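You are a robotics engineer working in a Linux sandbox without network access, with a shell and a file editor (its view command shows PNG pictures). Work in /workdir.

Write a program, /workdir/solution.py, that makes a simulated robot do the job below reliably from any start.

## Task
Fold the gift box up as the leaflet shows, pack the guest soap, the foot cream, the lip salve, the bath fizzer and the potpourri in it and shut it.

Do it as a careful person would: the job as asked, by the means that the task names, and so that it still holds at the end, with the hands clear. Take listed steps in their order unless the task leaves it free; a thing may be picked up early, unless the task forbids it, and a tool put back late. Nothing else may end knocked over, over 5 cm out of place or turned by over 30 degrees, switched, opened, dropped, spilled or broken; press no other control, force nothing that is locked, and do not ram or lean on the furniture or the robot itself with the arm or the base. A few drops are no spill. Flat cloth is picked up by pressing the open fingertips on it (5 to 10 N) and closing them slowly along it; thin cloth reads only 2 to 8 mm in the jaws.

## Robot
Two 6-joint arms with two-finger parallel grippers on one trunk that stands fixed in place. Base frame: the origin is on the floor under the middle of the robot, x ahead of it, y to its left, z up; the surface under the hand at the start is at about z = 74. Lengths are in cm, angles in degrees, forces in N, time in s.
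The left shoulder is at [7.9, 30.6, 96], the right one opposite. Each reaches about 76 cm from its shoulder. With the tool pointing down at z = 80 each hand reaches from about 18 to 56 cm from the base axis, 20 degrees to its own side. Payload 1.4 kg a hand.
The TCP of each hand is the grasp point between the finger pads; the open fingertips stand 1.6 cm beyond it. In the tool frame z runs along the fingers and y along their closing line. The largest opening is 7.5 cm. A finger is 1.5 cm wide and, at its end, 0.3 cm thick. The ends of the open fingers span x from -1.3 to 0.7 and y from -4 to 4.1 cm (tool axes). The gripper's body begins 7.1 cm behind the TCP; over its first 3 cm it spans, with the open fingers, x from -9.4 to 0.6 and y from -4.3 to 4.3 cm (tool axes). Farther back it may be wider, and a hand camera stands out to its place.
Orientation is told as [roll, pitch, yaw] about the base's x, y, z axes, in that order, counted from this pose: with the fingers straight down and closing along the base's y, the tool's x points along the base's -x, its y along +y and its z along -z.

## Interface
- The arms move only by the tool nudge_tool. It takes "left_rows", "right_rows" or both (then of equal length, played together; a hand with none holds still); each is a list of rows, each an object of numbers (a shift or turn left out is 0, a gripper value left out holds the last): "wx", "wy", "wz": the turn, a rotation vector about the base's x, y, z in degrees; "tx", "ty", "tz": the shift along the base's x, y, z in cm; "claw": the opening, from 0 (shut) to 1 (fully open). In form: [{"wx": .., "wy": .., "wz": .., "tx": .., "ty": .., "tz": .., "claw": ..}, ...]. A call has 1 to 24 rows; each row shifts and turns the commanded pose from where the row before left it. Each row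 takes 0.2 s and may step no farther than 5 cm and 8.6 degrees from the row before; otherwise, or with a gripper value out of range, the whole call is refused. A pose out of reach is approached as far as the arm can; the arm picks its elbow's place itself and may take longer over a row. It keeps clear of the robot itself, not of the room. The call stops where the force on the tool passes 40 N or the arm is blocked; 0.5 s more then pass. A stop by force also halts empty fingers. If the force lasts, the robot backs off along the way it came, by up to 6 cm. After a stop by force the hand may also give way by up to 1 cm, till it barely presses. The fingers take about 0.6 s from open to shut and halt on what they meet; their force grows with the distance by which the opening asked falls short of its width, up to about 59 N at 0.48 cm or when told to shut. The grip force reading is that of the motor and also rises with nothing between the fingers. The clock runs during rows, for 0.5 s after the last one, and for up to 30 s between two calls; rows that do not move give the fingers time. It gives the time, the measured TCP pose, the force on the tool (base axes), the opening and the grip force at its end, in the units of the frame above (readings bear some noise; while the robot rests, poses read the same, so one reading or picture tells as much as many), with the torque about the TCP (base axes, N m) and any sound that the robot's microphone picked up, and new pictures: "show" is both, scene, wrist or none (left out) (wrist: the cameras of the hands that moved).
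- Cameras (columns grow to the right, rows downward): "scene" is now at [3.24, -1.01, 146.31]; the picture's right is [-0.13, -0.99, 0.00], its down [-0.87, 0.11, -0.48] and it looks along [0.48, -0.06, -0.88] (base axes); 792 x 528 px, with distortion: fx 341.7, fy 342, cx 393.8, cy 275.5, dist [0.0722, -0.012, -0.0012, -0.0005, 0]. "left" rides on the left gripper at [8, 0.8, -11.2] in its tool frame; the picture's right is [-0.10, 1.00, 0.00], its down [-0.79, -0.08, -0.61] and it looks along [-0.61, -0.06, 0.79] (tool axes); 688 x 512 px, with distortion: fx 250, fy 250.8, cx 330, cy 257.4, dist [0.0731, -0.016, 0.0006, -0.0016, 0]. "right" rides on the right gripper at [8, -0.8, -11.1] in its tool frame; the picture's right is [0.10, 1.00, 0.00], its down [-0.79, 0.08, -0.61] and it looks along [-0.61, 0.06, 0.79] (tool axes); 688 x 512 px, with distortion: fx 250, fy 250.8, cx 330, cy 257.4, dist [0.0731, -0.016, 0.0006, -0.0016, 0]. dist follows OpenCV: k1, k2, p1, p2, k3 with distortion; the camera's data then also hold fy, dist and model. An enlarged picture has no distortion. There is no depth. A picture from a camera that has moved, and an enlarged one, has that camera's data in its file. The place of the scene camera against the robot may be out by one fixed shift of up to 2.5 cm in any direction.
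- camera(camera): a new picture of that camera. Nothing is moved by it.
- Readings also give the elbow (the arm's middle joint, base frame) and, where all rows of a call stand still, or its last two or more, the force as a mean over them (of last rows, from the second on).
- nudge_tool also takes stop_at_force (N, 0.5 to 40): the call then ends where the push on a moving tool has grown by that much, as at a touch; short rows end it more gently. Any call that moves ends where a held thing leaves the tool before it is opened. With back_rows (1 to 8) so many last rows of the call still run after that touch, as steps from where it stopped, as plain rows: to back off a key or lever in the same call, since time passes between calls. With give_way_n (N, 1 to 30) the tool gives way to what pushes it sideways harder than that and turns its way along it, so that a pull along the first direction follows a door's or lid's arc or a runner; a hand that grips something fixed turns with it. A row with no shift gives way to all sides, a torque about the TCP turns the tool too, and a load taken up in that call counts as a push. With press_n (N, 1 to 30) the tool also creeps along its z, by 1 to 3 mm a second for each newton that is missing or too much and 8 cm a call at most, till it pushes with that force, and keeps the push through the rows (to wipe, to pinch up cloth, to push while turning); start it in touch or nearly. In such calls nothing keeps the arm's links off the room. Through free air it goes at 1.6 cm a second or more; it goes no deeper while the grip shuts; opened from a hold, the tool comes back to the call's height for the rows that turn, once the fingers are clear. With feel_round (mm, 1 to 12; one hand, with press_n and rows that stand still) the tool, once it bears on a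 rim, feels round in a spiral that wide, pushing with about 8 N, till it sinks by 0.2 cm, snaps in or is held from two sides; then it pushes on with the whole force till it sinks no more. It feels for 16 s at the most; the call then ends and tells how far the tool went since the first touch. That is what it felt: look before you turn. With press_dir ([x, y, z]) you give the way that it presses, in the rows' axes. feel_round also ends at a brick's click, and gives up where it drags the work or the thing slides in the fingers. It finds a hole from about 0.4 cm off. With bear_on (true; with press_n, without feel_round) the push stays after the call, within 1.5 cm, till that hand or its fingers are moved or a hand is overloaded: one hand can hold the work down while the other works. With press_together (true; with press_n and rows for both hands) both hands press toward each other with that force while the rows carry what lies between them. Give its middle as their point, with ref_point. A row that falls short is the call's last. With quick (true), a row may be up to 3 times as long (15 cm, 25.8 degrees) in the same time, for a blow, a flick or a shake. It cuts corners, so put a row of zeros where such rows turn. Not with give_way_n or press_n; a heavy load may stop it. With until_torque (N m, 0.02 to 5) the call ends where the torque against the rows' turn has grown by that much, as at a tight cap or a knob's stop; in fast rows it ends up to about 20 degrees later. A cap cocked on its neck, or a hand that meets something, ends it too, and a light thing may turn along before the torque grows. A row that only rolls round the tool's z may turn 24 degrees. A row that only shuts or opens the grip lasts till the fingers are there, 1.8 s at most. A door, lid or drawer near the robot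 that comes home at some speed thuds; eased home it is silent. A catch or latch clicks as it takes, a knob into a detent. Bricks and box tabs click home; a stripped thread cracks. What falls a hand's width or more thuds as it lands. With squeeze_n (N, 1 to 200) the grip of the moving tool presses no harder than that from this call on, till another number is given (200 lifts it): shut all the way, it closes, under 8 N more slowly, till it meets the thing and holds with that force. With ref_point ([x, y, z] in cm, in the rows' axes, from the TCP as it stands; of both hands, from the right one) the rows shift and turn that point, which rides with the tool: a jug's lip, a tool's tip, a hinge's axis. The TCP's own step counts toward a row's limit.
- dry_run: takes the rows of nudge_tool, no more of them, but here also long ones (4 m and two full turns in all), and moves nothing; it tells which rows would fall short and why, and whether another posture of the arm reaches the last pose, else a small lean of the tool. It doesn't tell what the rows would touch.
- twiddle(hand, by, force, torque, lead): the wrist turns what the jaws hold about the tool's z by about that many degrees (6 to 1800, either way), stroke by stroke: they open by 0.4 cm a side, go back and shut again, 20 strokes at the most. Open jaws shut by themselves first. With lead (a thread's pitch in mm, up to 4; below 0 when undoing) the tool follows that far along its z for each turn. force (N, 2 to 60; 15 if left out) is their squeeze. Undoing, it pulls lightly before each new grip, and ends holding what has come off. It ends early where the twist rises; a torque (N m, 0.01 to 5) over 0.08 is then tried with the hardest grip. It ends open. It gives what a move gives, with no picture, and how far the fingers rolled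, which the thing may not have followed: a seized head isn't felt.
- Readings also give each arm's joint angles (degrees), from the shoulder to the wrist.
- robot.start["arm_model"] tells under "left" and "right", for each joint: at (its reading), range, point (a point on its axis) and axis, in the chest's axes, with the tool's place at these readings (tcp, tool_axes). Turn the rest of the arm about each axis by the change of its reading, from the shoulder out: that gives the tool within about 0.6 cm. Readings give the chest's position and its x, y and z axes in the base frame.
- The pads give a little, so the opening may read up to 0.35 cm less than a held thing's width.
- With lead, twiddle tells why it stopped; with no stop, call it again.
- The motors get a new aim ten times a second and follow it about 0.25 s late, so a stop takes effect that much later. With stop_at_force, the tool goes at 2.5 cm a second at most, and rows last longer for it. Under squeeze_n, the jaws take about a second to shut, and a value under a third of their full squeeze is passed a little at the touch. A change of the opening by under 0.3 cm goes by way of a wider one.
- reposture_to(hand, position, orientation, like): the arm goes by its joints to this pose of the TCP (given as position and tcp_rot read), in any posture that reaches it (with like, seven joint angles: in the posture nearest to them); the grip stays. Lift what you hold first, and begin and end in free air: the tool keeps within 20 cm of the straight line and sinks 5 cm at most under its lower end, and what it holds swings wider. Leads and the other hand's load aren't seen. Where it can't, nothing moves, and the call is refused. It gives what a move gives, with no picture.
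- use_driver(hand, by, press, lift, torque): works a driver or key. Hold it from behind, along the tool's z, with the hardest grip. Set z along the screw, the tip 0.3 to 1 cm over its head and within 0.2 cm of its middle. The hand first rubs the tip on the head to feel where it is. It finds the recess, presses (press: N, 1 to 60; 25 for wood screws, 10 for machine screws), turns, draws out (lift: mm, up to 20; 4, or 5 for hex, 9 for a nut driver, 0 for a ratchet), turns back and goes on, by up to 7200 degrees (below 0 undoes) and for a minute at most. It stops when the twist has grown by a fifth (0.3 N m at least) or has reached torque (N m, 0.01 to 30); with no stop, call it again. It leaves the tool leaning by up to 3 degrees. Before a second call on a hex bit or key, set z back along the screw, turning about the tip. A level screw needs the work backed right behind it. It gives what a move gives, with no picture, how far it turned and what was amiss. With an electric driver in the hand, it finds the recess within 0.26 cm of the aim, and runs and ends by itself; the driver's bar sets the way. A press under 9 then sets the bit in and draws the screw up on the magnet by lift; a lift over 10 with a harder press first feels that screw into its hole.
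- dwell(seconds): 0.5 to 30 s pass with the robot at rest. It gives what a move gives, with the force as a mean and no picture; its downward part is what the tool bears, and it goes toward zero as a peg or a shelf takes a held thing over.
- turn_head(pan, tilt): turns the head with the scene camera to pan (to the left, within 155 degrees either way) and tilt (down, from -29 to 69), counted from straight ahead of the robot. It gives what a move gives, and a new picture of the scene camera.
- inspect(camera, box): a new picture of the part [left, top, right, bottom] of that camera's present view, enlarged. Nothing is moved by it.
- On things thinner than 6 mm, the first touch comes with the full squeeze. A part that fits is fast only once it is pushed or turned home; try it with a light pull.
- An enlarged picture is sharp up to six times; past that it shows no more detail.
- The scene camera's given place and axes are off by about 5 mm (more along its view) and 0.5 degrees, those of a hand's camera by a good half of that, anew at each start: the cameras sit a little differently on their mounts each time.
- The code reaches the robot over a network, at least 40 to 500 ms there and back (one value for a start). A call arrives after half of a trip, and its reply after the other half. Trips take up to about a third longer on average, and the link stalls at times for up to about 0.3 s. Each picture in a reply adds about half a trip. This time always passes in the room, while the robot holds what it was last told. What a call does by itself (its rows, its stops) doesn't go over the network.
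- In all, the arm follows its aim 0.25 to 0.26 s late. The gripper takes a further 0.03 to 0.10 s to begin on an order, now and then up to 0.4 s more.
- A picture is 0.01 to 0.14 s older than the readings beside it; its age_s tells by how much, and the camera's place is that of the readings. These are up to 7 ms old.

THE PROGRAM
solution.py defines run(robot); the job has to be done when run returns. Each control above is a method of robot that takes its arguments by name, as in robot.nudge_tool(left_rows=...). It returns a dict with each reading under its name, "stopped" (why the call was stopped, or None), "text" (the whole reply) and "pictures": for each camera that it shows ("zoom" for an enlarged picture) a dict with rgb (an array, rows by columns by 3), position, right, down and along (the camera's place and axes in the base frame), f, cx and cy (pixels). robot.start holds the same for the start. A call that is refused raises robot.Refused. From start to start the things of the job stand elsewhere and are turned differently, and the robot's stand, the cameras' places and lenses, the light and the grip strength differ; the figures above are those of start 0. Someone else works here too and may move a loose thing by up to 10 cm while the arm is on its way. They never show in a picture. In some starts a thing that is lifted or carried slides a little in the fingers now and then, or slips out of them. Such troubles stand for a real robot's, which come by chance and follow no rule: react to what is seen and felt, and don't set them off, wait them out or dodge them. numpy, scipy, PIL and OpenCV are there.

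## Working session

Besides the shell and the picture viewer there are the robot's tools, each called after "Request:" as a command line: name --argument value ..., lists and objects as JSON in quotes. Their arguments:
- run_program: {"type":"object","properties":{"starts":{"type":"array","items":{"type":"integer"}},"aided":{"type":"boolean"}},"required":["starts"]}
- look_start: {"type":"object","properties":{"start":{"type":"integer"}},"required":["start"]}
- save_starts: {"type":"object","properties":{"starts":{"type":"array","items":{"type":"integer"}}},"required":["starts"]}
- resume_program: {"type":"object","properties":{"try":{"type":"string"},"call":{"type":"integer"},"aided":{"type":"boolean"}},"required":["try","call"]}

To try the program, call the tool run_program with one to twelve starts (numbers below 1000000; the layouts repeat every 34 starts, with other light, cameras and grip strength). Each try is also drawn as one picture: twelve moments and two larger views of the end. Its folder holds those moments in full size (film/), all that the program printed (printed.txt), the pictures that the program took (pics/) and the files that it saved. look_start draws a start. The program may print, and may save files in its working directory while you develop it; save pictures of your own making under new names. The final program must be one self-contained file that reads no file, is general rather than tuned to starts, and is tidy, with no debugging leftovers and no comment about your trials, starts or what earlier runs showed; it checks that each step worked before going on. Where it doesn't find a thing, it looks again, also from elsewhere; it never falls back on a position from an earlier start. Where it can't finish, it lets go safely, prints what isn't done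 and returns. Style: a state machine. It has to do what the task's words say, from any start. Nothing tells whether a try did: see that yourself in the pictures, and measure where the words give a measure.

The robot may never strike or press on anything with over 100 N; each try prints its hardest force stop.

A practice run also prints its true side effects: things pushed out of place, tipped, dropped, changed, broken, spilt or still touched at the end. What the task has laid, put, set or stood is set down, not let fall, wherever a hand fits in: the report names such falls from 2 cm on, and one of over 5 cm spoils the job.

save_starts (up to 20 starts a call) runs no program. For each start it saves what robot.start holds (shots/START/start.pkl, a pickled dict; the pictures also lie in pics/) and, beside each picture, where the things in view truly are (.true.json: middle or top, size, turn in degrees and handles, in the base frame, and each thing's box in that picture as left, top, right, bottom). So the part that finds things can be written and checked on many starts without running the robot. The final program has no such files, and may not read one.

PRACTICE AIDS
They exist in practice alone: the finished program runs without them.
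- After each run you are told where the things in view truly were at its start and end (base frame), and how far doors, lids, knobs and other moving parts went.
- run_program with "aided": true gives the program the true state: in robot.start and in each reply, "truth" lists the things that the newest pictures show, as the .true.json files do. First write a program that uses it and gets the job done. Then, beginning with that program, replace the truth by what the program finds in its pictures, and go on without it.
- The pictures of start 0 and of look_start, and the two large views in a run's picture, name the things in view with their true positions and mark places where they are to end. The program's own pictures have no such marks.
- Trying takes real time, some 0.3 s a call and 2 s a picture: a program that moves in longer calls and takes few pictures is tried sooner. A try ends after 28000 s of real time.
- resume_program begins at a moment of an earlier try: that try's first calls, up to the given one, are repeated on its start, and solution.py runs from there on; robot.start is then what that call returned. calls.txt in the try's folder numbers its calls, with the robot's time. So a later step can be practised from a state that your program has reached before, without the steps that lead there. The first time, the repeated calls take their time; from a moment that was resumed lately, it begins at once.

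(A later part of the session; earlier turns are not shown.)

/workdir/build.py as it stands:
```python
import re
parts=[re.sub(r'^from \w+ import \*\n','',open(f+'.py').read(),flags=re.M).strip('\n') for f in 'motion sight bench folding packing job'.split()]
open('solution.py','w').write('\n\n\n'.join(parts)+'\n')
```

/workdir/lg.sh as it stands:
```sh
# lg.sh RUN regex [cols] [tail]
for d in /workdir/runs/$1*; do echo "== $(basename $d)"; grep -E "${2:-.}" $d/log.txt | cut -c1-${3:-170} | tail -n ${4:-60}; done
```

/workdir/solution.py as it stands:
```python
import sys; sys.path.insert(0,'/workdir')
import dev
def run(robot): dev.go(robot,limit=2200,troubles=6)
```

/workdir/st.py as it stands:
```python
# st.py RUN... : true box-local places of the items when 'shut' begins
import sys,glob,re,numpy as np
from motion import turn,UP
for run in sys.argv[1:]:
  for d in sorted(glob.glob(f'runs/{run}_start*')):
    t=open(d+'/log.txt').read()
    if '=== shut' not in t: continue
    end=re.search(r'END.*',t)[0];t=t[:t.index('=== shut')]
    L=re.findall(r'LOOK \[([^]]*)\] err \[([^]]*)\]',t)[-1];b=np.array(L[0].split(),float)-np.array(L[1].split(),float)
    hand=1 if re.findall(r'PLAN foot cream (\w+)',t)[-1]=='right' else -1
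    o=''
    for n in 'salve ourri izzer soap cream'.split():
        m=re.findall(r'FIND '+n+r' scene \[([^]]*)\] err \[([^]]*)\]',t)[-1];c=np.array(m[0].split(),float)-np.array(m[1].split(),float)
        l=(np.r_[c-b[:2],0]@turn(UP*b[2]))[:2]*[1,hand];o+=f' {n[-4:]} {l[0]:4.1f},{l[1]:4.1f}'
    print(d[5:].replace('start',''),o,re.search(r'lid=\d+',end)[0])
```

Request:
run_program --starts '[29,54,56,59,88,89,90,91,92,93,94,97]' --aided true

```text
start 29: the program ran to its end; ended at 1221 s after 552 calls; force stops 0; side effects: none; picture: runs/081_start29/film.png
truly, at the start (base frame, cm): gift box middle [48.5, -7.6, 74.1], turned -19.0 degrees; guest soap middle [50.6, -34.5, 75.0], turned 142.0 degrees; gift box inside top [48.5, -7.5, 74.3], turned -19.0 degrees; foot cream middle [77.9, -30.5, 75.0], turned -34.0 degrees; lip salve middle [63.6, -34.9, 74.8], turned 53.0 degrees; bath fizzer middle [59.1, 44.2, 75.0], turned -164.0 degrees; potpourri middle [66.8, 35.0, 75.0], turned 9.0 degrees; gift box inner wall middle [42.9, -24.2, 74.1], turned to 0.0 degrees (shut 90.0, open 0.0); gift box wall top middle [43.8, -21.5, 74.1], turned to -0.0 degrees (shut 90.0, open 0.0); gift box left lid wing middle [46.3, 17.7, 74.1], turned to 0.0 degrees (shut 90.0, open 0.0); gift box left front ear middle [34.1, -15.2, 74.1], turned to -0.0 degrees (shut 90.0, open 0.0); gift box front wall middle [44.7, -18.8, 74.1], turned to -0.0 degrees (shut 90.0, open 0.0); gift box lid flap middle [59.3, 24.2, 74.1], turned to 0.0 degrees (shut 90.0, open 0.0)
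truly, at the end (base frame, cm): gift box middle [41.5, -0.6, 74.1], turned 0.0 degrees; bath fizzer middle [37.2, 3.7, 75.3], turned 137.0 degrees; gift box left front ear middle [35.8, -9.4, 76.7], turned to 89.6 degrees (shut 90.0, open 0.0)
truly, parts that move: gift box inner wall turns from 90 (shut) to 0 (open) degrees: 0 at the start, 0 to 106.4 on the way, 93 at the end; gift box wall top turns from 90 (shut) to 0 (open) degrees: -0 at the start, -0 to 96.9 on the way, 86.1 at the end; gift box left lid wing turns from 90 (shut) to 0 (open) degrees: 0 at the start, 0 to 147.1 on the way, 88 at the end; gift box left front ear turns from 90 (shut) to 0 (open) degrees: -0 at the start, -29.1 to 155.1 on the way, 89.6 at the end; gift box front wall turns from 90 (shut) to 0 (open) degrees: -0 at the start, -0.2 to 90.6 on the way, 89.4 at the end; gift box lid flap turns from 90 (shut) to 0 (open) degrees: 0 at the start, -23 to 102.3 on the way, 85.2 at the end; gift box left back ear turns from 90 (shut) to 0 (open) degrees: 0 at the start, -29 to 155.7 on the way, 89.5 at the end; gift box left side turns from 90 (shut) to 0 (open) degrees: 0 at the start, -0.1 to 147.1 on the way, 89.7 at the end
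hand_over: stopped in row 11 (left hand): the held thing left the tool; the commanded pose is now the measured one

start 54: the program ran to its end; ended at 1034 s after 502 calls; force stops 0; side effects: none; picture: runs/081_start54/film.png
truly, at the start (base frame, cm): gift box middle [45.3, -7.8, 74.1], turned 0.0 degrees; guest soap middle [40.9, -36.6, 75.0], turned 43.0 degrees; gift box inside top [45.3, -7.7, 74.3], turned 0.0 degrees; foot cream middle [71.0, -24.0, 75.0], turned 156.0 degrees; lip salve middle [55.5, -41.0, 74.8], turned 141.0 degrees; bath fizzer middle [36.4, 32.9, 75.0], turned -22.0 degrees; potpourri middle [69.0, 35.5, 75.0], turned -99.0 degrees; gift box left front ear middle [34.0, -19.5, 74.1], turned to -0.0 degrees (shut 90.0, open 0.0); gift box left back ear middle [34.2, 3.9, 74.1], turned to 0.0 degrees (shut 90.0, open 0.0); gift box wall top middle [45.2, -22.4, 74.1], turned to -0.0 degrees (shut 90.0, open 0.0); gift box front wall middle [45.2, -19.6, 74.1], turned to -0.0 degrees (shut 90.0, open 0.0); gift box inner wall middle [45.2, -25.3, 74.1], turned to 0.0 degrees (shut 90.0, open 0.0); gift box left side middle [34.1, -7.7, 74.1], turned to 0.0 degrees (shut 90.0, open 0.0); gift box left lid wing middle [35.3, 15.5, 74.1], turned to 0.0 degrees (shut 90.0, open 0.0); gift box back wall middle [45.4, 3.9, 74.1], turned to -0.0 degrees (shut 90.0, open 0.0); gift box lid middle [45.5, 15.1, 74.1], turned to 0.0 degrees (shut 90.0, open 0.0)
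truly, at the end (base frame, cm): gift box middle [37.3, -0.9, 74.1], turned -1.0 degrees; lip salve middle [36.7, -0.9, 75.1], turned -161.0 degrees; bath fizzer middle [33.1, 3.1, 75.3], turned -99.0 degrees; potpourri middle [41.9, 3.2, 75.3], turned 178.0 degrees; gift box left front ear middle [31.5, -9.6, 76.7], turned to 89.6 degrees (shut 90.0, open 0.0); gift box wall top middle [37.2, -9.7, 79.3], turned to 87.2 degrees (shut 90.0, open 0.0); gift box front wall middle [37.2, -10.1, 76.7], turned to 89.5 degrees (shut 90.0, open 0.0)
truly, parts that move: gift box left front ear turns from 90 (shut) to 0 (open) degrees: -0 at the start, -31.4 to 154.4 on the way, 89.6 at the end; gift box left back ear turns from 90 (shut) to 0 (open) degrees: 0 at the start, -31.3 to 155 on the way, 89.5 at the end; gift box wall top turns from 90 (shut) to 0 (open) degrees: -0 at the start, -0 to 97.4 on the way, 87.2 at the end; gift box front wall turns from 90 (shut) to 0 (open) degrees: -0 at the start, -0.2 to 90.5 on the way, 89.5 at the end; gift box inner wall turns from 90 (shut) to 0 (open) degrees: 0 at the start, 0 to 108.1 on the way, 92.2 at the end; gift box left side turns from 90 (shut) to 0 (open) degrees: 0 at the start, 0 to 147.6 on the way, 89.7 at the end; gift box left lid wing turns from 90 (shut) to 0 (open) degrees: 0 at the start, 0 to 148.6 on the way, 88 at the end; gift box back wall turns from 90 (shut) to 0 (open) degrees: -0 at the start, -2.4 to 90.5 on the way, 87.6 at the end

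start 56: the program ran to its end; ended at 1219 s after 564 calls; force stops 0; side effects: none; picture: runs/081_start56/film.png
truly, at the start (base frame, cm): gift box middle [38.9, -10.4, 74.1], turned 18.0 degrees; guest soap middle [63.4, -33.8, 75.0], turned 46.0 degrees; gift box inside top [38.9, -10.3, 74.3], turned 18.0 degrees; foot cream middle [52.6, -37.8, 75.0], turned -88.0 degrees; lip salve middle [57.3, -6.3, 74.8], turned -76.0 degrees; bath fizzer middle [57.8, 35.4, 75.0], turned -8.0 degrees; potpourri middle [42.7, 45.7, 75.0], turned 49.0 degrees; gift box left front ear middle [31.8, -25.0, 74.1], turned to -0.0 degrees (shut 90.0, open 0.0); gift box front wall middle [42.5, -21.6, 74.1], turned to -0.0 degrees (shut 90.0, open 0.0); gift box left side middle [28.2, -13.9, 74.1], turned to 0.0 degrees (shut 90.0, open 0.0); gift box wall top middle [43.4, -24.3, 74.1], turned to -0.0 degrees (shut 90.0, open 0.0); gift box inner wall middle [44.2, -27.1, 74.1], turned to -0.0 degrees (shut 90.0, open 0.0); gift box right front ear middle [53.2, -18.2, 74.1], turned to -0.0 degrees (shut 90.0, open 0.0); gift box right side middle [49.6, -7.0, 74.1], turned to 0.0 degrees (shut 90.0, open 0.0); gift box left back ear middle [24.7, -2.7, 74.1], turned to 0.0 degrees (shut 90.0, open 0.0); gift box back wall middle [35.3, 0.7, 74.1], turned to -0.0 degrees (shut 90.0, open 0.0)
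truly, at the end (base frame, cm): gift box middle [37.8, -1.4, 74.1], turned 0.0 degrees; guest soap middle [42.2, -5.2, 75.3], turned 89.0 degrees; foot cream middle [35.1, -6.8, 75.3], turned 2.0 degrees; lip salve middle [36.8, -1.6, 75.1], turned -60.0 degrees; bath fizzer middle [33.4, 2.5, 75.3], turned -82.0 degrees; potpourri middle [42.2, 2.2, 75.3], turned 179.0 degrees; gift box left front ear middle [32.1, -10.3, 76.7], turned to 89.6 degrees (shut 90.0, open 0.0); gift box wall top middle [37.8, -10.3, 79.3], turned to 80.2 degrees (shut 90.0, open 0.0); gift box front wall middle [37.8, -10.6, 76.7], turned to 89.5 degrees (shut 90.0, open 0.0)
truly, parts that move: gift box left front ear turns from 90 (shut) to 0 (open) degrees: -0 at the start, -27.9 to 154.7 on the way, 89.6 at the end; gift box front wall turns from 90 (shut) to 0 (open) degrees: -0 at the start, -0.2 to 90.6 on the way, 89.5 at the end; gift box left side turns from 90 (shut) to 0 (open) degrees: 0 at the start, 0 to 146.7 on the way, 89.7 at the end; gift box wall top turns from 90 (shut) to 0 (open) degrees: -0 at the start, -0 to 97.4 on the way, 80.2 at the end; gift box inner wall turns from 90 (shut) to 0 (open) degrees: -0 at the start, -0 to 112.9 on the way, 98.9 at the end; gift box right front ear turns from 90 (shut) to 0 (open) degrees: -0 at the start, -15.9 to 157.8 on the way, 89.6 at the end; gift box right side turns from 90 (shut) to 0 (open) degrees: 0 at the start, 0 to 141.9 on the way, 88.6 at the end; gift box left back ear turns from 90 (shut) to 0 (open) degrees: 0 at the start, -27.9 to 154.3 on the way, 89.5 at the end
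front: the inner wall is not in the jaws
front: the inner wall is not in the jaws

start 59: the program ran to its end; ended at 1230 s after 510 calls; force stops 0; side effects: none; picture: runs/081_start59/film.png
truly, at the start (base frame, cm): gift box middle [39.6, -11.8, 74.1], turned 24.0 degrees; guest soap middle [28.5, -43.2, 75.0], turned -111.0 degrees; gift box inside top [39.6, -11.7, 74.3], turned 24.0 degrees; foot cream middle [49.6, -41.0, 75.0], turned -112.0 degrees; lip salve middle [38.9, -37.5, 74.8], turned -7.0 degrees; bath fizzer middle [32.1, 40.0, 75.0], turned -129.0 degrees; potpourri middle [49.1, 25.3, 75.0], turned 92.0 degrees; gift box left front ear middle [34.2, -27.1, 74.1], turned to -0.0 degrees (shut 90.0, open 0.0); gift box lid flap middle [26.0, 18.9, 74.1], turned to 0.0 degrees (shut 90.0, open 0.0); gift box left side middle [29.4, -16.4, 74.1], turned to 0.0 degrees (shut 90.0, open 0.0); gift box front wall middle [44.4, -22.6, 74.1], turned to -0.0 degrees (shut 90.0, open 0.0); gift box wall top middle [45.6, -25.2, 74.1], turned to -0.0 degrees (shut 90.0, open 0.0); gift box inner wall middle [46.7, -27.8, 74.1], turned to -0.0 degrees (shut 90.0, open 0.0); gift box right lid wing middle [39.6, 13.6, 74.1], turned to 0.0 degrees (shut 90.0, open 0.0); gift box lid middle [30.4, 9.1, 74.1], turned to -0.0 degrees (shut 90.0, open 0.0); gift box left back ear middle [24.7, -5.7, 74.1], turned to 0.0 degrees (shut 90.0, open 0.0)
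truly, at the end (base frame, cm): gift box middle [36.8, -1.5, 74.1], turned 0.0 degrees; guest soap middle [41.3, -4.0, 75.3], turned 91.0 degrees; foot cream middle [34.4, -6.6, 75.3], turned 179.0 degrees; lip salve middle [35.8, -1.4, 75.1], turned 54.0 degrees; bath fizzer middle [32.3, 2.8, 75.3], turned 141.0 degrees; potpourri middle [41.3, 2.9, 75.3], turned 1.0 degrees; gift box left front ear middle [31.1, -10.4, 76.7], turned to 89.6 degrees (shut 90.0, open 0.0); gift box wall top middle [36.9, -10.4, 79.3], turned to 87.3 degrees (shut 90.0, open 0.0)
truly, parts that move: gift box left front ear turns from 90 (shut) to 0 (open) degrees: -0 at the start, -31.7 to 154.2 on the way, 89.6 at the end; gift box lid flap turns from 90 (shut) to 0 (open) degrees: 0 at the start, -21.8 to 105.4 on the way, 85.2 at the end; gift box left side turns from 90 (shut) to 0 (open) degrees: 0 at the start, 0 to 147.7 on the way, 89.7 at the end; gift box front wall turns from 90 (shut) to 0 (open) degrees: -0 at the start, -0.2 to 90.6 on the way, 89.4 at the end; gift box wall top turns from 90 (shut) to 0 (open) degrees: -0 at the start, -0 to 97.2 on the way, 87.3 at the end; gift box inner wall turns from 90 (shut) to 0 (open) degrees: -0 at the start, -0 to 110.7 on the way, 91.9 at the end; gift box right lid wing turns from 90 (shut) to 0 (open) degrees: 0 at the start, 0 to 150.8 on the way, 88.6 at the end; gift box lid turns from 90 (shut) to 0 (open) degrees: -0 at the start, -3.1 to 94.6 on the way, 94.5 at the end

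start 88: the program ran to its end; ended at 1079 s after 502 calls; force stops 0; side effects: none; picture: runs/081_start88/film.png
truly, at the start (base frame, cm): gift box middle [45.3, -7.8, 74.1], turned 0.0 degrees; guest soap middle [40.9, -36.6, 75.0], turned 43.0 degrees; gift box inside top [45.3, -7.7, 74.3], turned 0.0 degrees; foot cream middle [71.0, -24.0, 75.0], turned 156.0 degrees; lip salve middle [55.5, -41.0, 74.8], turned 141.0 degrees; bath fizzer middle [36.4, 32.9, 75.0], turned -22.0 degrees; potpourri middle [69.0, 35.5, 75.0], turned -99.0 degrees; gift box left front ear middle [34.0, -19.5, 74.1], turned to -0.0 degrees (shut 90.0, open 0.0); gift box left side middle [34.1, -7.7, 74.1], turned to 0.0 degrees (shut 90.0, open 0.0); gift box front wall middle [45.2, -19.6, 74.1], turned to -0.0 degrees (shut 90.0, open 0.0); gift box wall top middle [45.2, -22.4, 74.1], turned to -0.0 degrees (shut 90.0, open 0.0); gift box inner wall middle [45.2, -25.3, 74.1], turned to 0.0 degrees (shut 90.0, open 0.0); gift box left back ear middle [34.2, 3.9, 74.1], turned to 0.0 degrees (shut 90.0, open 0.0); gift box right front ear middle [56.4, -19.7, 74.1], turned to -0.0 degrees (shut 90.0, open 0.0); gift box right side middle [56.5, -7.9, 74.1], turned to 0.0 degrees (shut 90.0, open 0.0); gift box back wall middle [45.4, 3.9, 74.1], turned to -0.0 degrees (shut 90.0, open 0.0)
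truly, at the end (base frame, cm): gift box middle [36.9, -0.4, 74.1], turned -3.0 degrees; guest soap middle [41.2, -3.1, 75.3], turned 87.0 degrees; lip salve middle [35.8, -0.7, 75.1], turned -161.0 degrees; bath fizzer middle [32.5, 3.9, 75.3], turned 156.0 degrees; potpourri middle [41.4, 3.8, 75.3], turned 177.0 degrees; gift box left front ear middle [30.8, -9.0, 76.7], turned to 89.6 degrees (shut 90.0, open 0.0); gift box wall top middle [36.5, -9.3, 79.3], turned to 86.5 degrees (shut 90.0, open 0.0); gift box left back ear middle [31.5, 8.7, 76.7], turned to 89.5 degrees (shut 90.0, open 0.0)
truly, parts that move: gift box left front ear turns from 90 (shut) to 0 (open) degrees: -0 at the start, -36.7 to 154.9 on the way, 89.6 at the end; gift box left side turns from 90 (shut) to 0 (open) degrees: 0 at the start, 0 to 149 on the way, 89.7 at the end; gift box front wall turns from 90 (shut) to 0 (open) degrees: -0 at the start, -0.3 to 90.6 on the way, 89.4 at the end; gift box wall top turns from 90 (shut) to 0 (open) degrees: -0 at the start, -0 to 97.4 on the way, 86.5 at the end; gift box inner wall turns from 90 (shut) to 0 (open) degrees: 0 at the start, 0 to 109.3 on the way, 92.7 at the end; gift box left back ear turns from 90 (shut) to 0 (open) degrees: 0 at the start, -36.6 to 154.3 on the way, 89.5 at the end; gift box right front ear turns from 90 (shut) to 0 (open) degrees: -0 at the start, -16 to 154.9 on the way, 89.6 at the end; gift box right side turns from 90 (shut) to 0 (open) degrees: 0 at the start, 0 to 142 on the way, 89 at the end

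start 89: the program ran to its end; ended at 1144 s after 498 calls; force stops 0; side effects: none; picture: runs/081_start89/film.png
truly, at the start (base frame, cm): gift box middle [39.6, -15.1, 74.1], turned -5.0 degrees; guest soap middle [26.4, -46.4, 75.0], turned -176.0 degrees; gift box inside top [39.7, -14.9, 74.3], turned -5.0 degrees; foot cream middle [40.8, -44.3, 75.0], turned 65.0 degrees; lip salve middle [49.2, -57.4, 74.8], turned -25.0 degrees; bath fizzer middle [23.9, 14.6, 75.0], turned 112.0 degrees; potpourri middle [34.9, 26.8, 75.0], turned -147.0 degrees; gift box left back ear middle [29.5, -2.5, 74.1], turned to 0.0 degrees (shut 90.0, open 0.0); gift box left lid wing middle [31.5, 9.0, 74.1], turned to 0.0 degrees (shut 90.0, open 0.0); gift box left side middle [28.5, -14.1, 74.1], turned to 0.0 degrees (shut 90.0, open 0.0); gift box back wall middle [40.7, -3.4, 74.1], turned to -0.0 degrees (shut 90.0, open 0.0); gift box lid middle [41.7, 7.7, 74.1], turned to 0.0 degrees (shut 90.0, open 0.0); gift box left front ear middle [27.4, -25.8, 74.1], turned to -0.0 degrees (shut 90.0, open 0.0); gift box lid flap middle [42.6, 18.4, 74.1], turned to 0.0 degrees (shut 90.0, open 0.0); gift box right back ear middle [51.8, -4.5, 74.1], turned to 0.0 degrees (shut 90.0, open 0.0); gift box right lid wing middle [51.9, 7.2, 74.1], turned to 0.0 degrees (shut 90.0, open 0.0)
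truly, at the end (base frame, cm): gift box middle [39.1, -1.6, 74.1], turned -3.0 degrees; foot cream middle [36.4, -7.1, 75.3], turned -3.0 degrees; bath fizzer middle [34.9, 3.0, 75.3], turned 97.0 degrees; potpourri middle [43.1, 2.0, 75.3], turned 177.0 degrees; gift box left front ear middle [32.9, -10.1, 76.7], turned to 89.6 degrees (shut 90.0, open 0.0); gift box wall top middle [38.6, -10.4, 79.3], turned to 86.7 degrees (shut 90.0, open 0.0); gift box front wall middle [38.6, -10.8, 76.7], turned to 89.5 degrees (shut 90.0, open 0.0); gift box inner wall middle [38.6, -10.1, 76.8], turned to 92.8 degrees (shut 90.0, open 0.0)
truly, parts that move: gift box left back ear turns from 90 (shut) to 0 (open) degrees: 0 at the start, -33.3 to 154.6 on the way, 89.4 at the end; gift box left lid wing turns from 90 (shut) to 0 (open) degrees: 0 at the start, 0 to 150.7 on the way, 88.2 at the end; gift box left side turns from 90 (shut) to 0 (open) degrees: 0 at the start, 0 to 148.1 on the way, 89.7 at the end; gift box back wall turns from 90 (shut) to 0 (open) degrees: -0 at the start, -1.8 to 90.5 on the way, 87.6 at the end; gift box lid turns from 90 (shut) to 0 (open) degrees: 0 at the start, -3 to 94.6 on the way, 94.5 at the end; gift box left front ear turns from 90 (shut) to 0 (open) degrees: -0 at the start, -33.4 to 153.6 on the way, 89.6 at the end; gift box lid flap turns from 90 (shut) to 0 (open) degrees: 0 at the start, -20.5 to 108.2 on the way, 84.9 at the end; gift box right back ear turns from 90 (shut) to 0 (open) degrees: 0 at the start, -18.9 to 156.6 on the way, 89.4 at the end

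start 90: the program ran to its end; ended at 1123 s after 522 calls; force stops 1, the hardest at 40 N; side effects: none; picture: runs/081_start90/film.png
truly, at the start (base frame, cm): gift box middle [38.9, -10.4, 74.1], turned 18.0 degrees; guest soap middle [63.4, -33.8, 75.0], turned 46.0 degrees; gift box inside top [38.9, -10.3, 74.3], turned 18.0 degrees; foot cream middle [52.6, -37.8, 75.0], turned -88.0 degrees; lip salve middle [57.3, -6.3, 74.8], turned -76.0 degrees; bath fizzer middle [57.8, 35.4, 75.0], turned -8.0 degrees; potpourri middle [42.7, 45.7, 75.0], turned 49.0 degrees; gift box lid middle [31.9, 11.4, 74.1], turned to 0.0 degrees (shut 90.0, open 0.0); gift box lid flap middle [28.6, 21.6, 74.1], turned to 0.0 degrees (shut 90.0, open 0.0); gift box left lid wing middle [22.1, 8.6, 74.1], turned to 0.0 degrees (shut 90.0, open 0.0); gift box right lid wing middle [41.5, 14.8, 74.1], turned to 0.0 degrees (shut 90.0, open 0.0); gift box back wall middle [35.3, 0.7, 74.1], turned to -0.0 degrees (shut 90.0, open 0.0); gift box left back ear middle [24.7, -2.7, 74.1], turned to 0.0 degrees (shut 90.0, open 0.0); gift box right back ear middle [46.0, 4.1, 74.1], turned to 0.0 degrees (shut 90.0, open 0.0); gift box left front ear middle [31.8, -25.0, 74.1], turned to -0.0 degrees (shut 90.0, open 0.0); gift box inner wall middle [44.2, -27.1, 74.1], turned to -0.0 degrees (shut 90.0, open 0.0)
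truly, at the end (base frame, cm): gift box middle [38.5, -1.9, 74.1], turned -2.0 degrees; foot cream middle [35.7, -7.1, 75.3], turned -2.0 degrees; lip salve middle [37.4, -1.9, 75.1], turned -62.0 degrees; bath fizzer middle [34.3, 2.4, 75.3], turned -69.0 degrees; potpourri middle [42.6, 2.2, 75.3], turned -5.0 degrees; gift box left front ear middle [32.6, -10.6, 76.7], turned to 89.6 degrees (shut 90.0, open 0.0); gift box wall top middle [38.3, -10.8, 79.3], turned to 84.7 degrees (shut 90.0, open 0.0)
truly, parts that move: gift box lid turns from 90 (shut) to 0 (open) degrees: 0 at the start, -2.3 to 94.6 on the way, 94.5 at the end; gift box lid flap turns from 90 (shut) to 0 (open) degrees: 0 at the start, -21.8 to 103.8 on the way, 85.2 at the end; gift box left lid wing turns from 90 (shut) to 0 (open) degrees: 0 at the start, 0 to 149.5 on the way, 88.2 at the end; gift box right lid wing turns from 90 (shut) to 0 (open) degrees: 0 at the start, 0 to 150.2 on the way, 87.8 at the end; gift box back wall turns from 90 (shut) to 0 (open) degrees: -0 at the start, -2.1 to 90.5 on the way, 87.6 at the end; gift box left back ear turns from 90 (shut) to 0 (open) degrees: 0 at the start, -27.9 to 154.9 on the way, 89.5 at the end; gift box right back ear turns from 90 (shut) to 0 (open) degrees: 0 at the start, -18.3 to 159.2 on the way, 89.5 at the end; gift box left front ear turns from 90 (shut) to 0 (open) degrees: -0 at the start, -27.9 to 154.4 on the way, 89.6 at the end
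pack: stopped in row 5 (right hand): the force on the tool passed its limit at 40 N (the readings are from after the stop); the commanded pose is now the measured one

start 91: the program ran to its end; ended at 1109 s after 538 calls; force stops 0; side effects: none; picture: runs/081_start91/film.png
truly, at the start (base frame, cm): gift box middle [44.8, 3.8, 74.1], turned -160.0 degrees; guest soap middle [29.4, -38.0, 75.0], turned -74.0 degrees; gift box inside top [44.8, 3.6, 74.3], turned -160.0 degrees; foot cream middle [43.8, -33.6, 75.0], turned -85.0 degrees; lip salve middle [33.5, -26.6, 74.8], turned -12.0 degrees; bath fizzer middle [31.7, 40.6, 75.0], turned 150.0 degrees; potpourri middle [49.4, 34.1, 75.0], turned 73.0 degrees; gift box right back ear middle [38.1, -11.0, 74.1], turned to 0.0 degrees (shut 90.0, open 0.0); gift box right side middle [34.2, 0.0, 74.1], turned to 0.0 degrees (shut 90.0, open 0.0); gift box right lid wing middle [43.0, -21.6, 74.1], turned to 0.0 degrees (shut 90.0, open 0.0); gift box back wall middle [48.7, -7.3, 74.1], turned to -0.0 degrees (shut 90.0, open 0.0); gift box lid middle [52.5, -17.8, 74.1], turned to 0.0 degrees (shut 90.0, open 0.0); gift box right front ear middle [30.2, 11.1, 74.1], turned to -0.0 degrees (shut 90.0, open 0.0); gift box front wall middle [40.8, 14.8, 74.1], turned to -0.0 degrees (shut 90.0, open 0.0); gift box lid flap middle [56.1, -27.9, 74.1], turned to 0.0 degrees (shut 90.0, open 0.0); gift box left back ear middle [59.2, -3.4, 74.1], turned to 0.0 degrees (shut 90.0, open 0.0)
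truly, at the end (base frame, cm): gift box middle [37.6, -0.8, 74.1], turned 179.0 degrees; guest soap middle [42.3, 1.9, 75.3], turned 90.0 degrees; gift box inside top [37.6, -1.0, 74.3], turned 179.0 degrees; foot cream middle [35.3, 4.4, 75.3], turned 0.0 degrees; lip salve middle [36.6, -0.7, 75.1], turned 16.0 degrees; bath fizzer middle [33.0, -5.1, 75.3], turned 119.0 degrees; potpourri middle [41.5, -5.2, 75.3], turned -1.0 degrees; gift box right back ear middle [31.7, -9.5, 76.7], turned to 89.5 degrees (shut 90.0, open 0.0); gift box right front ear middle [32.0, 8.2, 76.7], turned to 89.6 degrees (shut 90.0, open 0.0)
truly, parts that move: gift box right back ear turns from 90 (shut) to 0 (open) degrees: 0 at the start, -34.1 to 155.1 on the way, 89.5 at the end; gift box right side turns from 90 (shut) to 0 (open) degrees: 0 at the start, 0 to 148.3 on the way, 89.7 at the end; gift box right lid wing turns from 90 (shut) to 0 (open) degrees: 0 at the start, 0 to 151 on the way, 88.4 at the end; gift box back wall turns from 90 (shut) to 0 (open) degrees: -0 at the start, -2 to 90.5 on the way, 87.7 at the end; gift box lid turns from 90 (shut) to 0 (open) degrees: 0 at the start, -2.8 to 94.6 on the way, 94.5 at the end; gift box right front ear turns from 90 (shut) to 0 (open) degrees: -0 at the start, -34.1 to 154.2 on the way, 89.6 at the end; gift box front wall turns from 90 (shut) to 0 (open) degrees: -0 at the start, -0.1 to 90.5 on the way, 89.4 at the end; gift box lid flap turns from 90 (shut) to 0 (open) degrees: 0 at the start, -20.3 to 100.3 on the way, 85.1 at the end

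start 92: the program ran to its end; ended at 1095 s after 540 calls; force stops 0; side effects: none; picture: runs/081_start92/film.png
truly, at the start (base frame, cm): gift box middle [45.0, -5.5, 74.1], turned -17.0 degrees; guest soap middle [39.6, -41.5, 75.0], turned -154.0 degrees; gift box inside top [45.0, -5.3, 74.3], turned -17.0 degrees; foot cream middle [68.4, -22.1, 75.0], turned -7.0 degrees; lip salve middle [57.1, -31.0, 74.8], turned -76.0 degrees; bath fizzer middle [31.1, 12.3, 75.0], turned -165.0 degrees; potpourri middle [50.5, 37.2, 75.0], turned 19.0 degrees; gift box left back ear middle [37.7, 9.0, 74.1], turned to 0.0 degrees (shut 90.0, open 0.0); gift box inner wall middle [39.9, -22.2, 74.1], turned to 0.0 degrees (shut 90.0, open 0.0); gift box wall top middle [40.7, -19.5, 74.1], turned to -0.0 degrees (shut 90.0, open 0.0); gift box left front ear middle [30.8, -13.5, 74.1], turned to -0.0 degrees (shut 90.0, open 0.0); gift box front wall middle [41.6, -16.7, 74.1], turned to -0.0 degrees (shut 90.0, open 0.0); gift box left side middle [34.3, -2.2, 74.1], turned to 0.0 degrees (shut 90.0, open 0.0); gift box left lid wing middle [42.0, 19.7, 74.1], turned to 0.0 degrees (shut 90.0, open 0.0); gift box back wall middle [48.4, 5.7, 74.1], turned to -0.0 degrees (shut 90.0, open 0.0); gift box right front ear middle [52.3, -20.0, 74.1], turned to -0.0 degrees (shut 90.0, open 0.0)
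truly, at the end (base frame, cm): gift box middle [38.5, 0.2, 74.1], turned 1.0 degrees; guest soap middle [43.0, -2.7, 75.3], turned -91.0 degrees; foot cream middle [36.5, -5.0, 75.3], turned 0.0 degrees; bath fizzer middle [34.0, 4.7, 75.3], turned 151.0 degrees; potpourri middle [42.5, 4.3, 75.3], turned -1.0 degrees; gift box left front ear middle [32.8, -8.7, 76.7], turned to 89.6 degrees (shut 90.0, open 0.0); gift box wall top middle [38.5, -8.7, 79.3], turned to 84.7 degrees (shut 90.0, open 0.0)
truly, parts that move: gift box left back ear turns from 90 (shut) to 0 (open) degrees: 0 at the start, -32.2 to 155 on the way, 89.5 at the end; gift box inner wall turns from 90 (shut) to 0 (open) degrees: 0 at the start, 0 to 108.6 on the way, 94.5 at the end; gift box wall top turns from 90 (shut) to 0 (open) degrees: -0 at the start, -0 to 94.6 on the way, 84.7 at the end; gift box left front ear turns from 90 (shut) to 0 (open) degrees: -0 at the start, -32.3 to 154.1 on the way, 89.6 at the end; gift box front wall turns from 90 (shut) to 0 (open) degrees: -0 at the start, -0.1 to 90.6 on the way, 89.5 at the end; gift box left side turns from 90 (shut) to 0 (open) degrees: 0 at the start, -0.4 to 147.9 on the way, 89.7 at the end; gift box left lid wing turns from 90 (shut) to 0 (open) degrees: 0 at the start, 0 to 149.6 on the way, 88.2 at the end; gift box back wall turns from 90 (shut) to 0 (open) degrees: -0 at the start, -2.1 to 90.5 on the way, 87.6 at the end

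start 93: the program ran to its end; ended at 1082 s after 500 calls; force stops 0; side effects: none; picture: runs/081_start93/film.png
truly, at the start (base frame, cm): gift box middle [39.6, -11.8, 74.1], turned 24.0 degrees; guest soap middle [28.5, -43.2, 75.0], turned -111.0 degrees; gift box inside top [39.6, -11.7, 74.3], turned 24.0 degrees; foot cream middle [49.6, -41.0, 75.0], turned -112.0 degrees; lip salve middle [38.9, -37.5, 74.8], turned -7.0 degrees; bath fizzer middle [32.1, 40.0, 75.0], turned -129.0 degrees; potpourri middle [49.1, 25.3, 75.0], turned 92.0 degrees; gift box lid middle [30.4, 9.1, 74.1], turned to -0.0 degrees (shut 90.0, open 0.0); gift box left front ear middle [34.2, -27.1, 74.1], turned to -0.0 degrees (shut 90.0, open 0.0); gift box right lid wing middle [39.6, 13.6, 74.1], turned to 0.0 degrees (shut 90.0, open 0.0); gift box back wall middle [34.9, -1.1, 74.1], turned to -0.0 degrees (shut 90.0, open 0.0); gift box wall top middle [45.6, -25.2, 74.1], turned to -0.0 degrees (shut 90.0, open 0.0); gift box front wall middle [44.4, -22.6, 74.1], turned to -0.0 degrees (shut 90.0, open 0.0); gift box inner wall middle [46.7, -27.8, 74.1], turned to -0.0 degrees (shut 90.0, open 0.0); gift box left lid wing middle [20.9, 5.3, 74.1], turned to 0.0 degrees (shut 90.0, open 0.0); gift box lid flap middle [26.0, 18.9, 74.1], turned to 0.0 degrees (shut 90.0, open 0.0)
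truly, at the end (base frame, cm): gift box middle [37.2, -0.9, 74.1], turned -2.0 degrees; foot cream middle [34.3, -5.9, 75.3], turned 178.0 degrees; lip salve middle [36.2, -0.5, 75.1], turned 53.0 degrees; bath fizzer middle [32.7, 3.8, 75.3], turned 141.0 degrees; potpourri middle [41.6, 3.4, 75.3], turned -2.0 degrees; gift box left front ear middle [31.1, -9.6, 76.7], turned to 89.6 degrees (shut 90.0, open 0.0); gift box wall top middle [36.8, -9.8, 79.3], turned to 87.0 degrees (shut 90.0, open 0.0); gift box left back ear middle [31.7, 8.1, 76.7], turned to 89.5 degrees (shut 90.0, open 0.0)
truly, parts that move: gift box lid turns from 90 (shut) to 0 (open) degrees: -0 at the start, -2.3 to 94.6 on the way, 94.5 at the end; gift box left front ear turns from 90 (shut) to 0 (open) degrees: -0 at the start, -33.7 to 154.8 on the way, 89.6 at the end; gift box right lid wing turns from 90 (shut) to 0 (open) degrees: 0 at the start, 0 to 150.2 on the way, 88.5 at the end; gift box back wall turns from 90 (shut) to 0 (open) degrees: -0 at the start, -1.8 to 90.5 on the way, 87.6 at the end; gift box wall top turns from 90 (shut) to 0 (open) degrees: -0 at the start, -0 to 96.8 on the way, 87 at the end; gift box front wall turns from 90 (shut) to 0 (open) degrees: -0 at the start, -0.3 to 90.6 on the way, 89.5 at the end; gift box inner wall turns from 90 (shut) to 0 (open) degrees: -0 at the start, -0 to 109.6 on the way, 92.3 at the end; gift box left lid wing turns from 90 (shut) to 0 (open) degrees: 0 at the start, 0 to 148.9 on the way, 88 at the end

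start 94: the program ran to its end; ended at 1153 s after 501 calls; force stops 0; side effects: none; picture: runs/081_start94/film.png
truly, at the start (base frame, cm): gift box middle [52.8, -19.5, 74.1], turned 2.0 degrees; guest soap middle [54.6, -53.3, 75.0], turned -42.0 degrees; gift box inside top [52.8, -19.3, 74.3], turned 2.0 degrees; foot cream middle [57.5, -44.1, 75.0], turned 161.0 degrees; lip salve middle [46.2, -47.3, 74.8], turned 94.0 degrees; bath fizzer middle [36.1, 10.1, 75.0], turned 171.0 degrees; potpourri middle [39.5, 20.5, 75.0], turned 151.0 degrees; gift box left lid wing middle [41.7, 3.4, 74.1], turned to 0.0 degrees (shut 90.0, open 0.0); gift box left back ear middle [41.1, -8.2, 74.1], turned to 0.0 degrees (shut 90.0, open 0.0); gift box left side middle [41.6, -19.9, 74.1], turned to 0.0 degrees (shut 90.0, open 0.0); gift box lid middle [51.9, 3.4, 74.1], turned to 0.0 degrees (shut 90.0, open 0.0); gift box back wall middle [52.3, -7.7, 74.1], turned to -0.0 degrees (shut 90.0, open 0.0); gift box lid flap middle [51.5, 14.2, 74.1], turned to 0.0 degrees (shut 90.0, open 0.0); gift box right lid wing middle [62.1, 4.2, 74.1], turned to 0.0 degrees (shut 90.0, open 0.0); gift box left front ear middle [42.0, -31.6, 74.1], turned to -0.0 degrees (shut 90.0, open 0.0); gift box right back ear middle [63.5, -7.4, 74.1], turned to 0.0 degrees (shut 90.0, open 0.0)
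truly, at the end (base frame, cm): gift box middle [42.6, -0.3, 74.1], turned 0.0 degrees; guest soap middle [47.1, -3.3, 75.3], turned 90.0 degrees; foot cream middle [39.8, -5.4, 75.3], turned -180.0 degrees; bath fizzer middle [38.2, 3.8, 75.3], turned 157.0 degrees; potpourri middle [46.6, 4.6, 75.3], turned 178.0 degrees
truly, parts that move: gift box left lid wing turns from 90 (shut) to 0 (open) degrees: 0 at the start, 0 to 150.4 on the way, 88.1 at the end; gift box left back ear turns from 90 (shut) to 0 (open) degrees: 0 at the start, -29.3 to 155.7 on the way, 89.5 at the end; gift box left side turns from 90 (shut) to 0 (open) degrees: 0 at the start, -0.9 to 147.2 on the way, 89.7 at the end; gift box lid turns from 90 (shut) to 0 (open) degrees: 0 at the start, -2.5 to 94.6 on the way, 94.5 at the end; gift box back wall turns from 90 (shut) to 0 (open) degrees: -0 at the start, -2.5 to 90.5 on the way, 87.6 at the end; gift box lid flap turns from 90 (shut) to 0 (open) degrees: 0 at the start, -21.9 to 106.5 on the way, 84.8 at the end; gift box right lid wing turns from 90 (shut) to 0 (open) degrees: 0 at the start, 0 to 151.4 on the way, 88.9 at the end; gift box left front ear turns from 90 (shut) to 0 (open) degrees: -0 at the start, -29.3 to 155.3 on the way, 89.6 at the end

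start 97: the program ran to its end; ended at 1203 s after 524 calls; force stops 0; side effects: none; picture: runs/081_start97/film.png
truly, at the start (base frame, cm): gift box middle [48.5, -7.6, 74.1], turned -19.0 degrees; guest soap middle [50.6, -34.5, 75.0], turned 142.0 degrees; gift box inside top [48.5, -7.5, 74.3], turned -19.0 degrees; foot cream middle [77.9, -30.5, 75.0], turned -34.0 degrees; lip salve middle [63.6, -34.9, 74.8], turned 53.0 degrees; bath fizzer middle [59.1, 44.2, 75.0], turned -164.0 degrees; potpourri middle [66.8, 35.0, 75.0], turned 9.0 degrees; gift box left lid wing middle [46.3, 17.7, 74.1], turned to 0.0 degrees (shut 90.0, open 0.0); gift box inner wall middle [42.9, -24.2, 74.1], turned to 0.0 degrees (shut 90.0, open 0.0); gift box wall top middle [43.8, -21.5, 74.1], turned to -0.0 degrees (shut 90.0, open 0.0); gift box left front ear middle [34.1, -15.2, 74.1], turned to -0.0 degrees (shut 90.0, open 0.0); gift box lid flap middle [59.3, 24.2, 74.1], turned to 0.0 degrees (shut 90.0, open 0.0); gift box front wall middle [44.7, -18.8, 74.1], turned to -0.0 degrees (shut 90.0, open 0.0)
truly, at the end (base frame, cm): gift box middle [42.0, -0.7, 74.1], turned -2.0 degrees; bath fizzer middle [38.0, 3.6, 75.3], turned 137.0 degrees; gift box left front ear middle [35.9, -9.3, 76.7], turned to 89.6 degrees (shut 90.0, open 0.0)
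truly, parts that move: gift box left lid wing turns from 90 (shut) to 0 (open) degrees: 0 at the start, 0 to 147.5 on the way, 88 at the end; gift box inner wall turns from 90 (shut) to 0 (open) degrees: 0 at the start, 0 to 108 on the way, 93.6 at the end; gift box wall top turns from 90 (shut) to 0 (open) degrees: -0 at the start, -0 to 97.8 on the way, 85.6 at the end; gift box left front ear turns from 90 (shut) to 0 (open) degrees: -0 at the start, -28.8 to 154.9 on the way, 89.6 at the end; gift box lid flap turns from 90 (shut) to 0 (open) degrees: 0 at the start, -23.6 to 101.5 on the way, 85.2 at the end; gift box front wall turns from 90 (shut) to 0 (open) degrees: -0 at the start, -0.2 to 90.5 on the way, 89.5 at the end; gift box left back ear turns from 90 (shut) to 0 (open) degrees: 0 at the start, -28.7 to 155.6 on the way, 89.5 at the end; gift box left side turns from 90 (shut) to 0 (open) degrees: 0 at the start, 0 to 147 on the way, 89.7 at the end
```

```bash
cd /workdir; python3 build.py; cp solution.py old/sol_0920.py; sh lg.sh 081 'END' 170 8 | paste - - | cut -c1-190; python3 st.py 081; sed -n '/=== front/,/=== hand_over/p' runs/081_start56/log.txt | sed -E 's/ F\[[^]]*\]//g' | grep -vE "back_off|release|rise|catch" | cut -c1-170
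```

```text
== 081_start29	=== END done call 552 t 1220 Ns=90 Fs=89 Nfe=90 Ffe=90 Nbe=90 Fbe=90 fw=89 top=86 in=93 bw=87 lid=94 Nw=88 Fw=88 flap=85
== 081_start54	=== END done call 502 t 1034 Ns=90 Fs=89 Nfe=90 Ffe=90 Nbe=90 Fbe=90 fw=90 top=87 in=92 bw=87 lid=94 Nw=88 Fw=88 flap=85
== 081_start56	=== END done call 564 t 1219 Ns=90 Fs=89 Nfe=90 Ffe=90 Nbe=90 Fbe=90 fw=90 top=80 in=99 bw=89 lid=94 Nw=88 Fw=88 flap=85
== 081_start59	=== END done call 510 t 1229 Ns=90 Fs=89 Nfe=90 Ffe=90 Nbe=90 Fbe=90 fw=89 top=87 in=92 bw=89 lid=94 Nw=88 Fw=89 flap=85
== 081_start88	=== END done call 502 t 1079 Ns=90 Fs=89 Nfe=90 Ffe=90 Nbe=90 Fbe=90 fw=89 top=86 in=93 bw=88 lid=94 Nw=88 Fw=88 flap=85
== 081_start89	=== END done call 498 t 1144 Ns=90 Fs=89 Nfe=90 Ffe=90 Nbe=89 Fbe=89 fw=90 top=87 in=93 bw=87 lid=94 Nw=88 Fw=88 flap=85
== 081_start90	=== END done call 522 t 1122 Ns=90 Fs=89 Nfe=90 Ffe=90 Nbe=90 Fbe=90 fw=90 top=85 in=94 bw=88 lid=94 Nw=88 Fw=88 flap=85
== 081_start91	=== END done call 538 t 1109 Ns=90 Fs=89 Nfe=90 Ffe=90 Nbe=90 Fbe=90 fw=89 top=88 in=92 bw=87 lid=94 Nw=88 Fw=88 flap=85
== 081_start92	=== END done call 540 t 1095 Ns=90 Fs=89 Nfe=90 Ffe=90 Nbe=90 Fbe=90 fw=90 top=85 in=94 bw=89 lid=94 Nw=88 Fw=88 flap=85
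== 081_start93	=== END done call 500 t 1082 Ns=90 Fs=89 Nfe=90 Ffe=90 Nbe=90 Fbe=90 fw=90 top=87 in=92 bw=88 lid=94 Nw=88 Fw=88 flap=85
== 081_start94	=== END done call 501 t 1153 Ns=90 Fs=89 Nfe=90 Ffe=90 Nbe=90 Fbe=90 fw=90 top=88 in=92 bw=87 lid=94 Nw=88 Fw=89 flap=85
== 081_start97	=== END done call 524 t 1202 Ns=90 Fs=89 Nfe=90 Ffe=90 Nbe=90 Fbe=90 fw=90 top=86 in=94 bw=87 lid=94 Nw=88 Fw=88 flap=85
081_29  alve -0.9, 0.1 urri  3.8, 3.8 zzer -4.4, 4.3 soap  4.5,-2.6 ream -2.3,-5.0 lid=94
081_54  alve -0.7, 0.1 urri  4.4, 4.2 zzer -4.3, 4.0 soap  4.5,-2.6 ream -2.3,-5.1 lid=94
081_56  alve -0.9, 0.2 urri  4.4, 3.9 zzer -4.4, 4.3 soap  4.4,-3.4 ream -2.7,-5.0 lid=94
081_59  alve -0.9, 0.1 urri  4.6, 4.3 zzer -4.5, 4.4 soap  4.5,-2.6 ream -2.5,-5.0 lid=94
081_88  alve -1.0,-0.1 urri  4.3, 4.5 zzer -4.6, 4.2 soap  4.4,-2.3 ream -2.6,-5.1 lid=94
081_89  alve -0.7,-0.0 urri  3.8, 4.0 zzer -4.5, 4.5 soap  4.4,-2.4 ream -2.3,-5.1 lid=94
081_90  alve -1.2, 0.2 urri  3.9, 4.3 zzer -4.3, 4.3 soap  4.2,-3.1 ream -2.8,-5.0 lid=94
081_91  alve -1.1, 0.0 urri  4.0, 4.4 zzer -4.5, 4.5 soap  4.6,-2.7 ream -2.4,-5.1 lid=94
081_92  alve -0.9,-0.2 urri  4.0, 4.1 zzer -4.4, 4.6 soap  4.6,-2.8 ream -2.0,-5.1 lid=94
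081_93  alve -1.0, 0.4 urri  4.3, 4.5 zzer -4.6, 4.5 soap  4.5,-2.6 ream -2.8,-5.0 lid=94
081_94  alve -1.0,-0.1 urri  4.1, 4.8 zzer -4.3, 4.1 soap  4.5,-3.1 ream -2.8,-5.2 lid=94
081_97  alve -0.9,-0.1 urri  3.7, 3.9 zzer -4.1, 4.2 soap  4.7,-2.9 ream -2.3,-5.0 lid=94
=== front call 236 t 525
[238] LOOK [36. 1.4 -0.4] err [0.4 -0.6 -0.4] share 0.93
MEAS fw:0/0? top:0/0 in:0/0
[241] press:79 l[-1.7 1.5 0.6] e[-0.2 -0.1 0.4] w0.00 box[35.6 1.9 0.]
[246] raise_front:131 r[0.1 -13.7 7.9] e[-0. -0.2 0.2] w4.00 box[35.6 1.9 0.] fw=33 top=18 in=15
[247] raise_front:132 r[0.3 -6.8 10.1] e[0.2 0.7 0.3] w2.98 fw=86 top=12 in=8
[248] raise_front:140 r[0.3 -4.3 9.] e[0.3 1.1 0.6] r[3 -1 0] w4.03 box[35.6 1.8 0.] fw=91 top=22 in=15
[249] raise_front:141 r[0.2 -2.8 4.7] e[0.2 0.6 -0.6] w4.00 Ffe=95 fw=89 top=89
[250] raise_front:142 Ns=89 top=92
[251] raise_front:143 r[-0.2 -11.8 13.] e[-0.2 -0.1 -0.] w4.00 Ns=88 fw=50 top=52 in=4
=== front call 252 t 570
[254] LOOK [36. 1.2 -0.3] err [0.4 -0.6 -0.3] share 0.96
MEAS fw:42/50? top:55/52 in:17/4
[257] press:79 l[-1.6 1.5 0.6] e[-0.1 -0.1 0.4] w0.00 box[35.6 1.6 0.]
[258] roll_front:153 r[-0. -16.8 11.5] e[-0. -0.2 0.] w5.00
[259] roll_front:154 r[-0.1 -8.1 5.3] e[-0.1 0.1 0.1] w4.60 Ffe=93 fw=86 top=67 in=6
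[260] roll_front:155 r[-0.1 -8.2 2.] e[-0.1 0.2 -0.2] w2.42 Ns=90 Ffe=90 fw=89 top=97 in=58
[261] pinch_front:164 r[-0. -8.6 2.1] e[-0. 0.3 0.1] w1.45 Ns=88 top=75 in=95
[262] check_grip:118 top=72 in=100
PRINT front: the inner wall is not in the jaws
=== front call 270 t 616
[272] LOOK [35.9 1.1 -0.2] err [0.4 -0.6 -0.2] share 0.66
MEAS fw:42/51? top:55/56 in:62/55
[275] press:79 l[-1.6 1.6 0.6] e[-0.1 0. 0.4] w0.00 box[35.6 1.5 0.]
[276] roll_front:153 r[-0. -16.8 11.5] e[-0. -0.2 0.1] w5.00
[277] roll_front:154 r[0.1 -7.7 6.6] e[0.1 0.5 1.4] w4.55 fw=86 top=54
[278] roll_front:155 r[0.1 -9. 4.7] e[0.1 -0.6 2.5] w2.88 Ns=92 Nfe=98 Ffe=98 fw=74 top=23 in=99
[279] pinch_front:164 r[0.2 -9. 4.8] e[0.2 -0.2 2.8] w2.40 fw=76 top=12 in=109
[280] check_grip:118 fw=78 top=11 in=111
PRINT front: the inner wall is not in the jaws
=== front call 288 t 658
[290] LOOK [35.9 1. -0.2] err [0.4 -0.6 -0.2] share 0.82
MEAS fw:48/51? top:55/39 in:44/64
[293] press:79 l[-1.6 1.6 0.6] e[-0.1 0. 0.4] w0.00 box[35.5 1.4 0.]
[294] roll_front:153 r[-0. -16.9 11.6] e[-0. -0.3 0.1] w4.95
[295] roll_front:154 r[0. -8.6 4.9] e[0. -0.4 -0.3] w4.67 fw=69
[296] roll_front:155 r[-0.2 -8.3 1.5] e[-0.2 0.1 -0.7] w2.38 Ns=90 fw=88 top=61 in=100
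[297] pinch_front:164 r[0.1 -9. 1.5] e[0.1 -0.2 -0.5] w0.88 box[35.5 1.3 0.] fw=90 top=71 in=109
[298] pinch_front:169 r[0.1 -9.1 1.6] e[0.1 -0.2 -0.4] w0.88
[299] pinch_front:169 r[0.1 -9.1 1.6] e[0.1 -0.2 -0.4] w0.95 top=69 in=111
[300] pinch_front:169 r[-0.2 -9.1 1.6] e[-0.2 -0.2 -0.4] w0.90 box[35.5 1.2 0.] Ffe=90 top=72 in=108
=== front call 302 t 693
[304] LOOK [35.9 0.6 -0.4] err [0.4 -0.6 -0.4] share 0.91
MEAS fw:90/90? top:80/72? in:100/107?
=== lock call 304 t 697
[306] LOOK [35.9 0.6 -0.4] err [0.4 -0.6 -0.4] share 0.91
MEAS fw:90/90? top:80/72? in:100/107?
[307] seat_front:174 r[-0. -8.8 10.1] e[-0. -0.1 0.1] w7.50
[308] seat_front:175 r[-0.2 -8.6 6.2] e[-0.2 0.1 0.1] w7.50
[309] seat_front:176 r[-0.3 -8.6 5.] e[-0.3 0.1 -0.2] w7.47 top=82 in=97 !!['click, click']
=== hand_over call 310 t 710
```

```bash
cd /workdir && grep -B12 -A3 "PRINT" runs/081_start90/log.txt | cut -c1-200; echo; grep -B8 -A0 "PRINT" runs/081_start29/log.txt | cut -c1-200; cat runs/081_start29/printed.txt | head; ls runs/081_start29 | grep -v state
```

```text
=== pack call 423 t 945
[425] LOOK [38.5 0.7 -0.9] err [-0.3 0.3 0.1] share 0.89
[426] FIND salve scene [37.4 0.5] err [-0.3 0.4]
[427] FIND ourri scene [42.5 4.9] err [-0.3 0.4] 0
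[428] FIND izzer scene [34.6 4.9] err [0. 0.3]
[429] FIND soap scene [63.3 -33.3] err [-0.1 0.5] 0
[430] FIND cream scene [52.5 -37.3] err [-0.1 0.5] 0
PLAN guest soap right across 0 lean 25 head 46 -> [43.5 -1.7] box[5. -2.3] 89 cpu 0.0
[433] FIND soap hand [64.8 -32.6] err [1.4 1.2] 2
[434] straddle:140 r[26.9 -33. 3.9] e[0.2 -0.2 0.7] F[-11 1 1] w7.18
[435] FIND soap hand [65.2 -32.6] err [1.8 1.2] 2
[436] straddle:140 r[27.3 -33.3 0.9] e[0.3 -0.3 0.2] F[14 -2 1] w7.16 !!['stopped in row 5 (right hand): the force on the tool passed its limit at 40 N (the readings are from after the stop); the comm
PRINT pack: stopped in row 5 (right hand): the force on the tool passed its limit at 40 N (the readings are from after the stop); the commanded pose is now the measured one
[437] back_off:44 l[-17.4 43.9 25.1] e[-0.1 -0.2 0.1] F[2 1 2] w3.00 r[27.1 -33.3 1.1] e[-0.1 0. 0.1] F[14 -2 1] w7.18
[438] release:126 l[-17.2 44. 29.9] e[0.1 -0.1 -0.1] r[6 -6 0] MISS[-43 -7 93 86 92 5] F[1 -1 -2] w5.02
[439] rise:62 l[-17.2 44. 29.9] e[0.1 -0.1 -0.1] r[6 -6 0] MISS[-43 -7 93 86 92 5] F[1 -1 -3] w5.02

PLAN potpourri left across 0 lean 35 head 9 -> [40.9 -18.3] box[3. -19.5] 345 cpu 0.1
[238] FIND ourri hand [67.8 34.6] err [1. -0.4] 0
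[239] straddle:140 l[29.2 34.1 3.6] e[0. 0.3 0.3] F[3 1 2] w7.50
[240] FIND ourri hand [67.9 34.7] err [1.1 -0.3] 0
[241] straddle:140 l[29.1 34.2 1.2] e[-0.1 0.4 0.3] F[-4 0 4] w7.50
[242] transfer:114 l[67.8 34.9 1.2] e[0. 0.3 0.3] F[-6 -1 3] w4.47
[243] transfer:119 l[67.1 34.8 1.4] e[-0.7 0.1 -1.5] F[-7 0 -2] w4.47 ourri[66. 35.1 75.2]9t2
[244] fly:205 l[55.2 33.8 8.7] e[10.2 1.2 0.] F[-6 0 -1] w2.55 ourri[60.9 35. 75.]4 !!['stopped in row 11 (left hand): the held thing left the tool; the commanded pose is now the measured one', 'the h
PRINT hand_over: stopped in row 11 (left hand): the held thing left the tool; the commanded pose is now the measured one
hand_over: stopped in row 11 (left hand): the held thing left the tool; the commanded pose is now the measured one
calls.txt
film
film.png
log.txt
pics
printed.txt
solution.py
```

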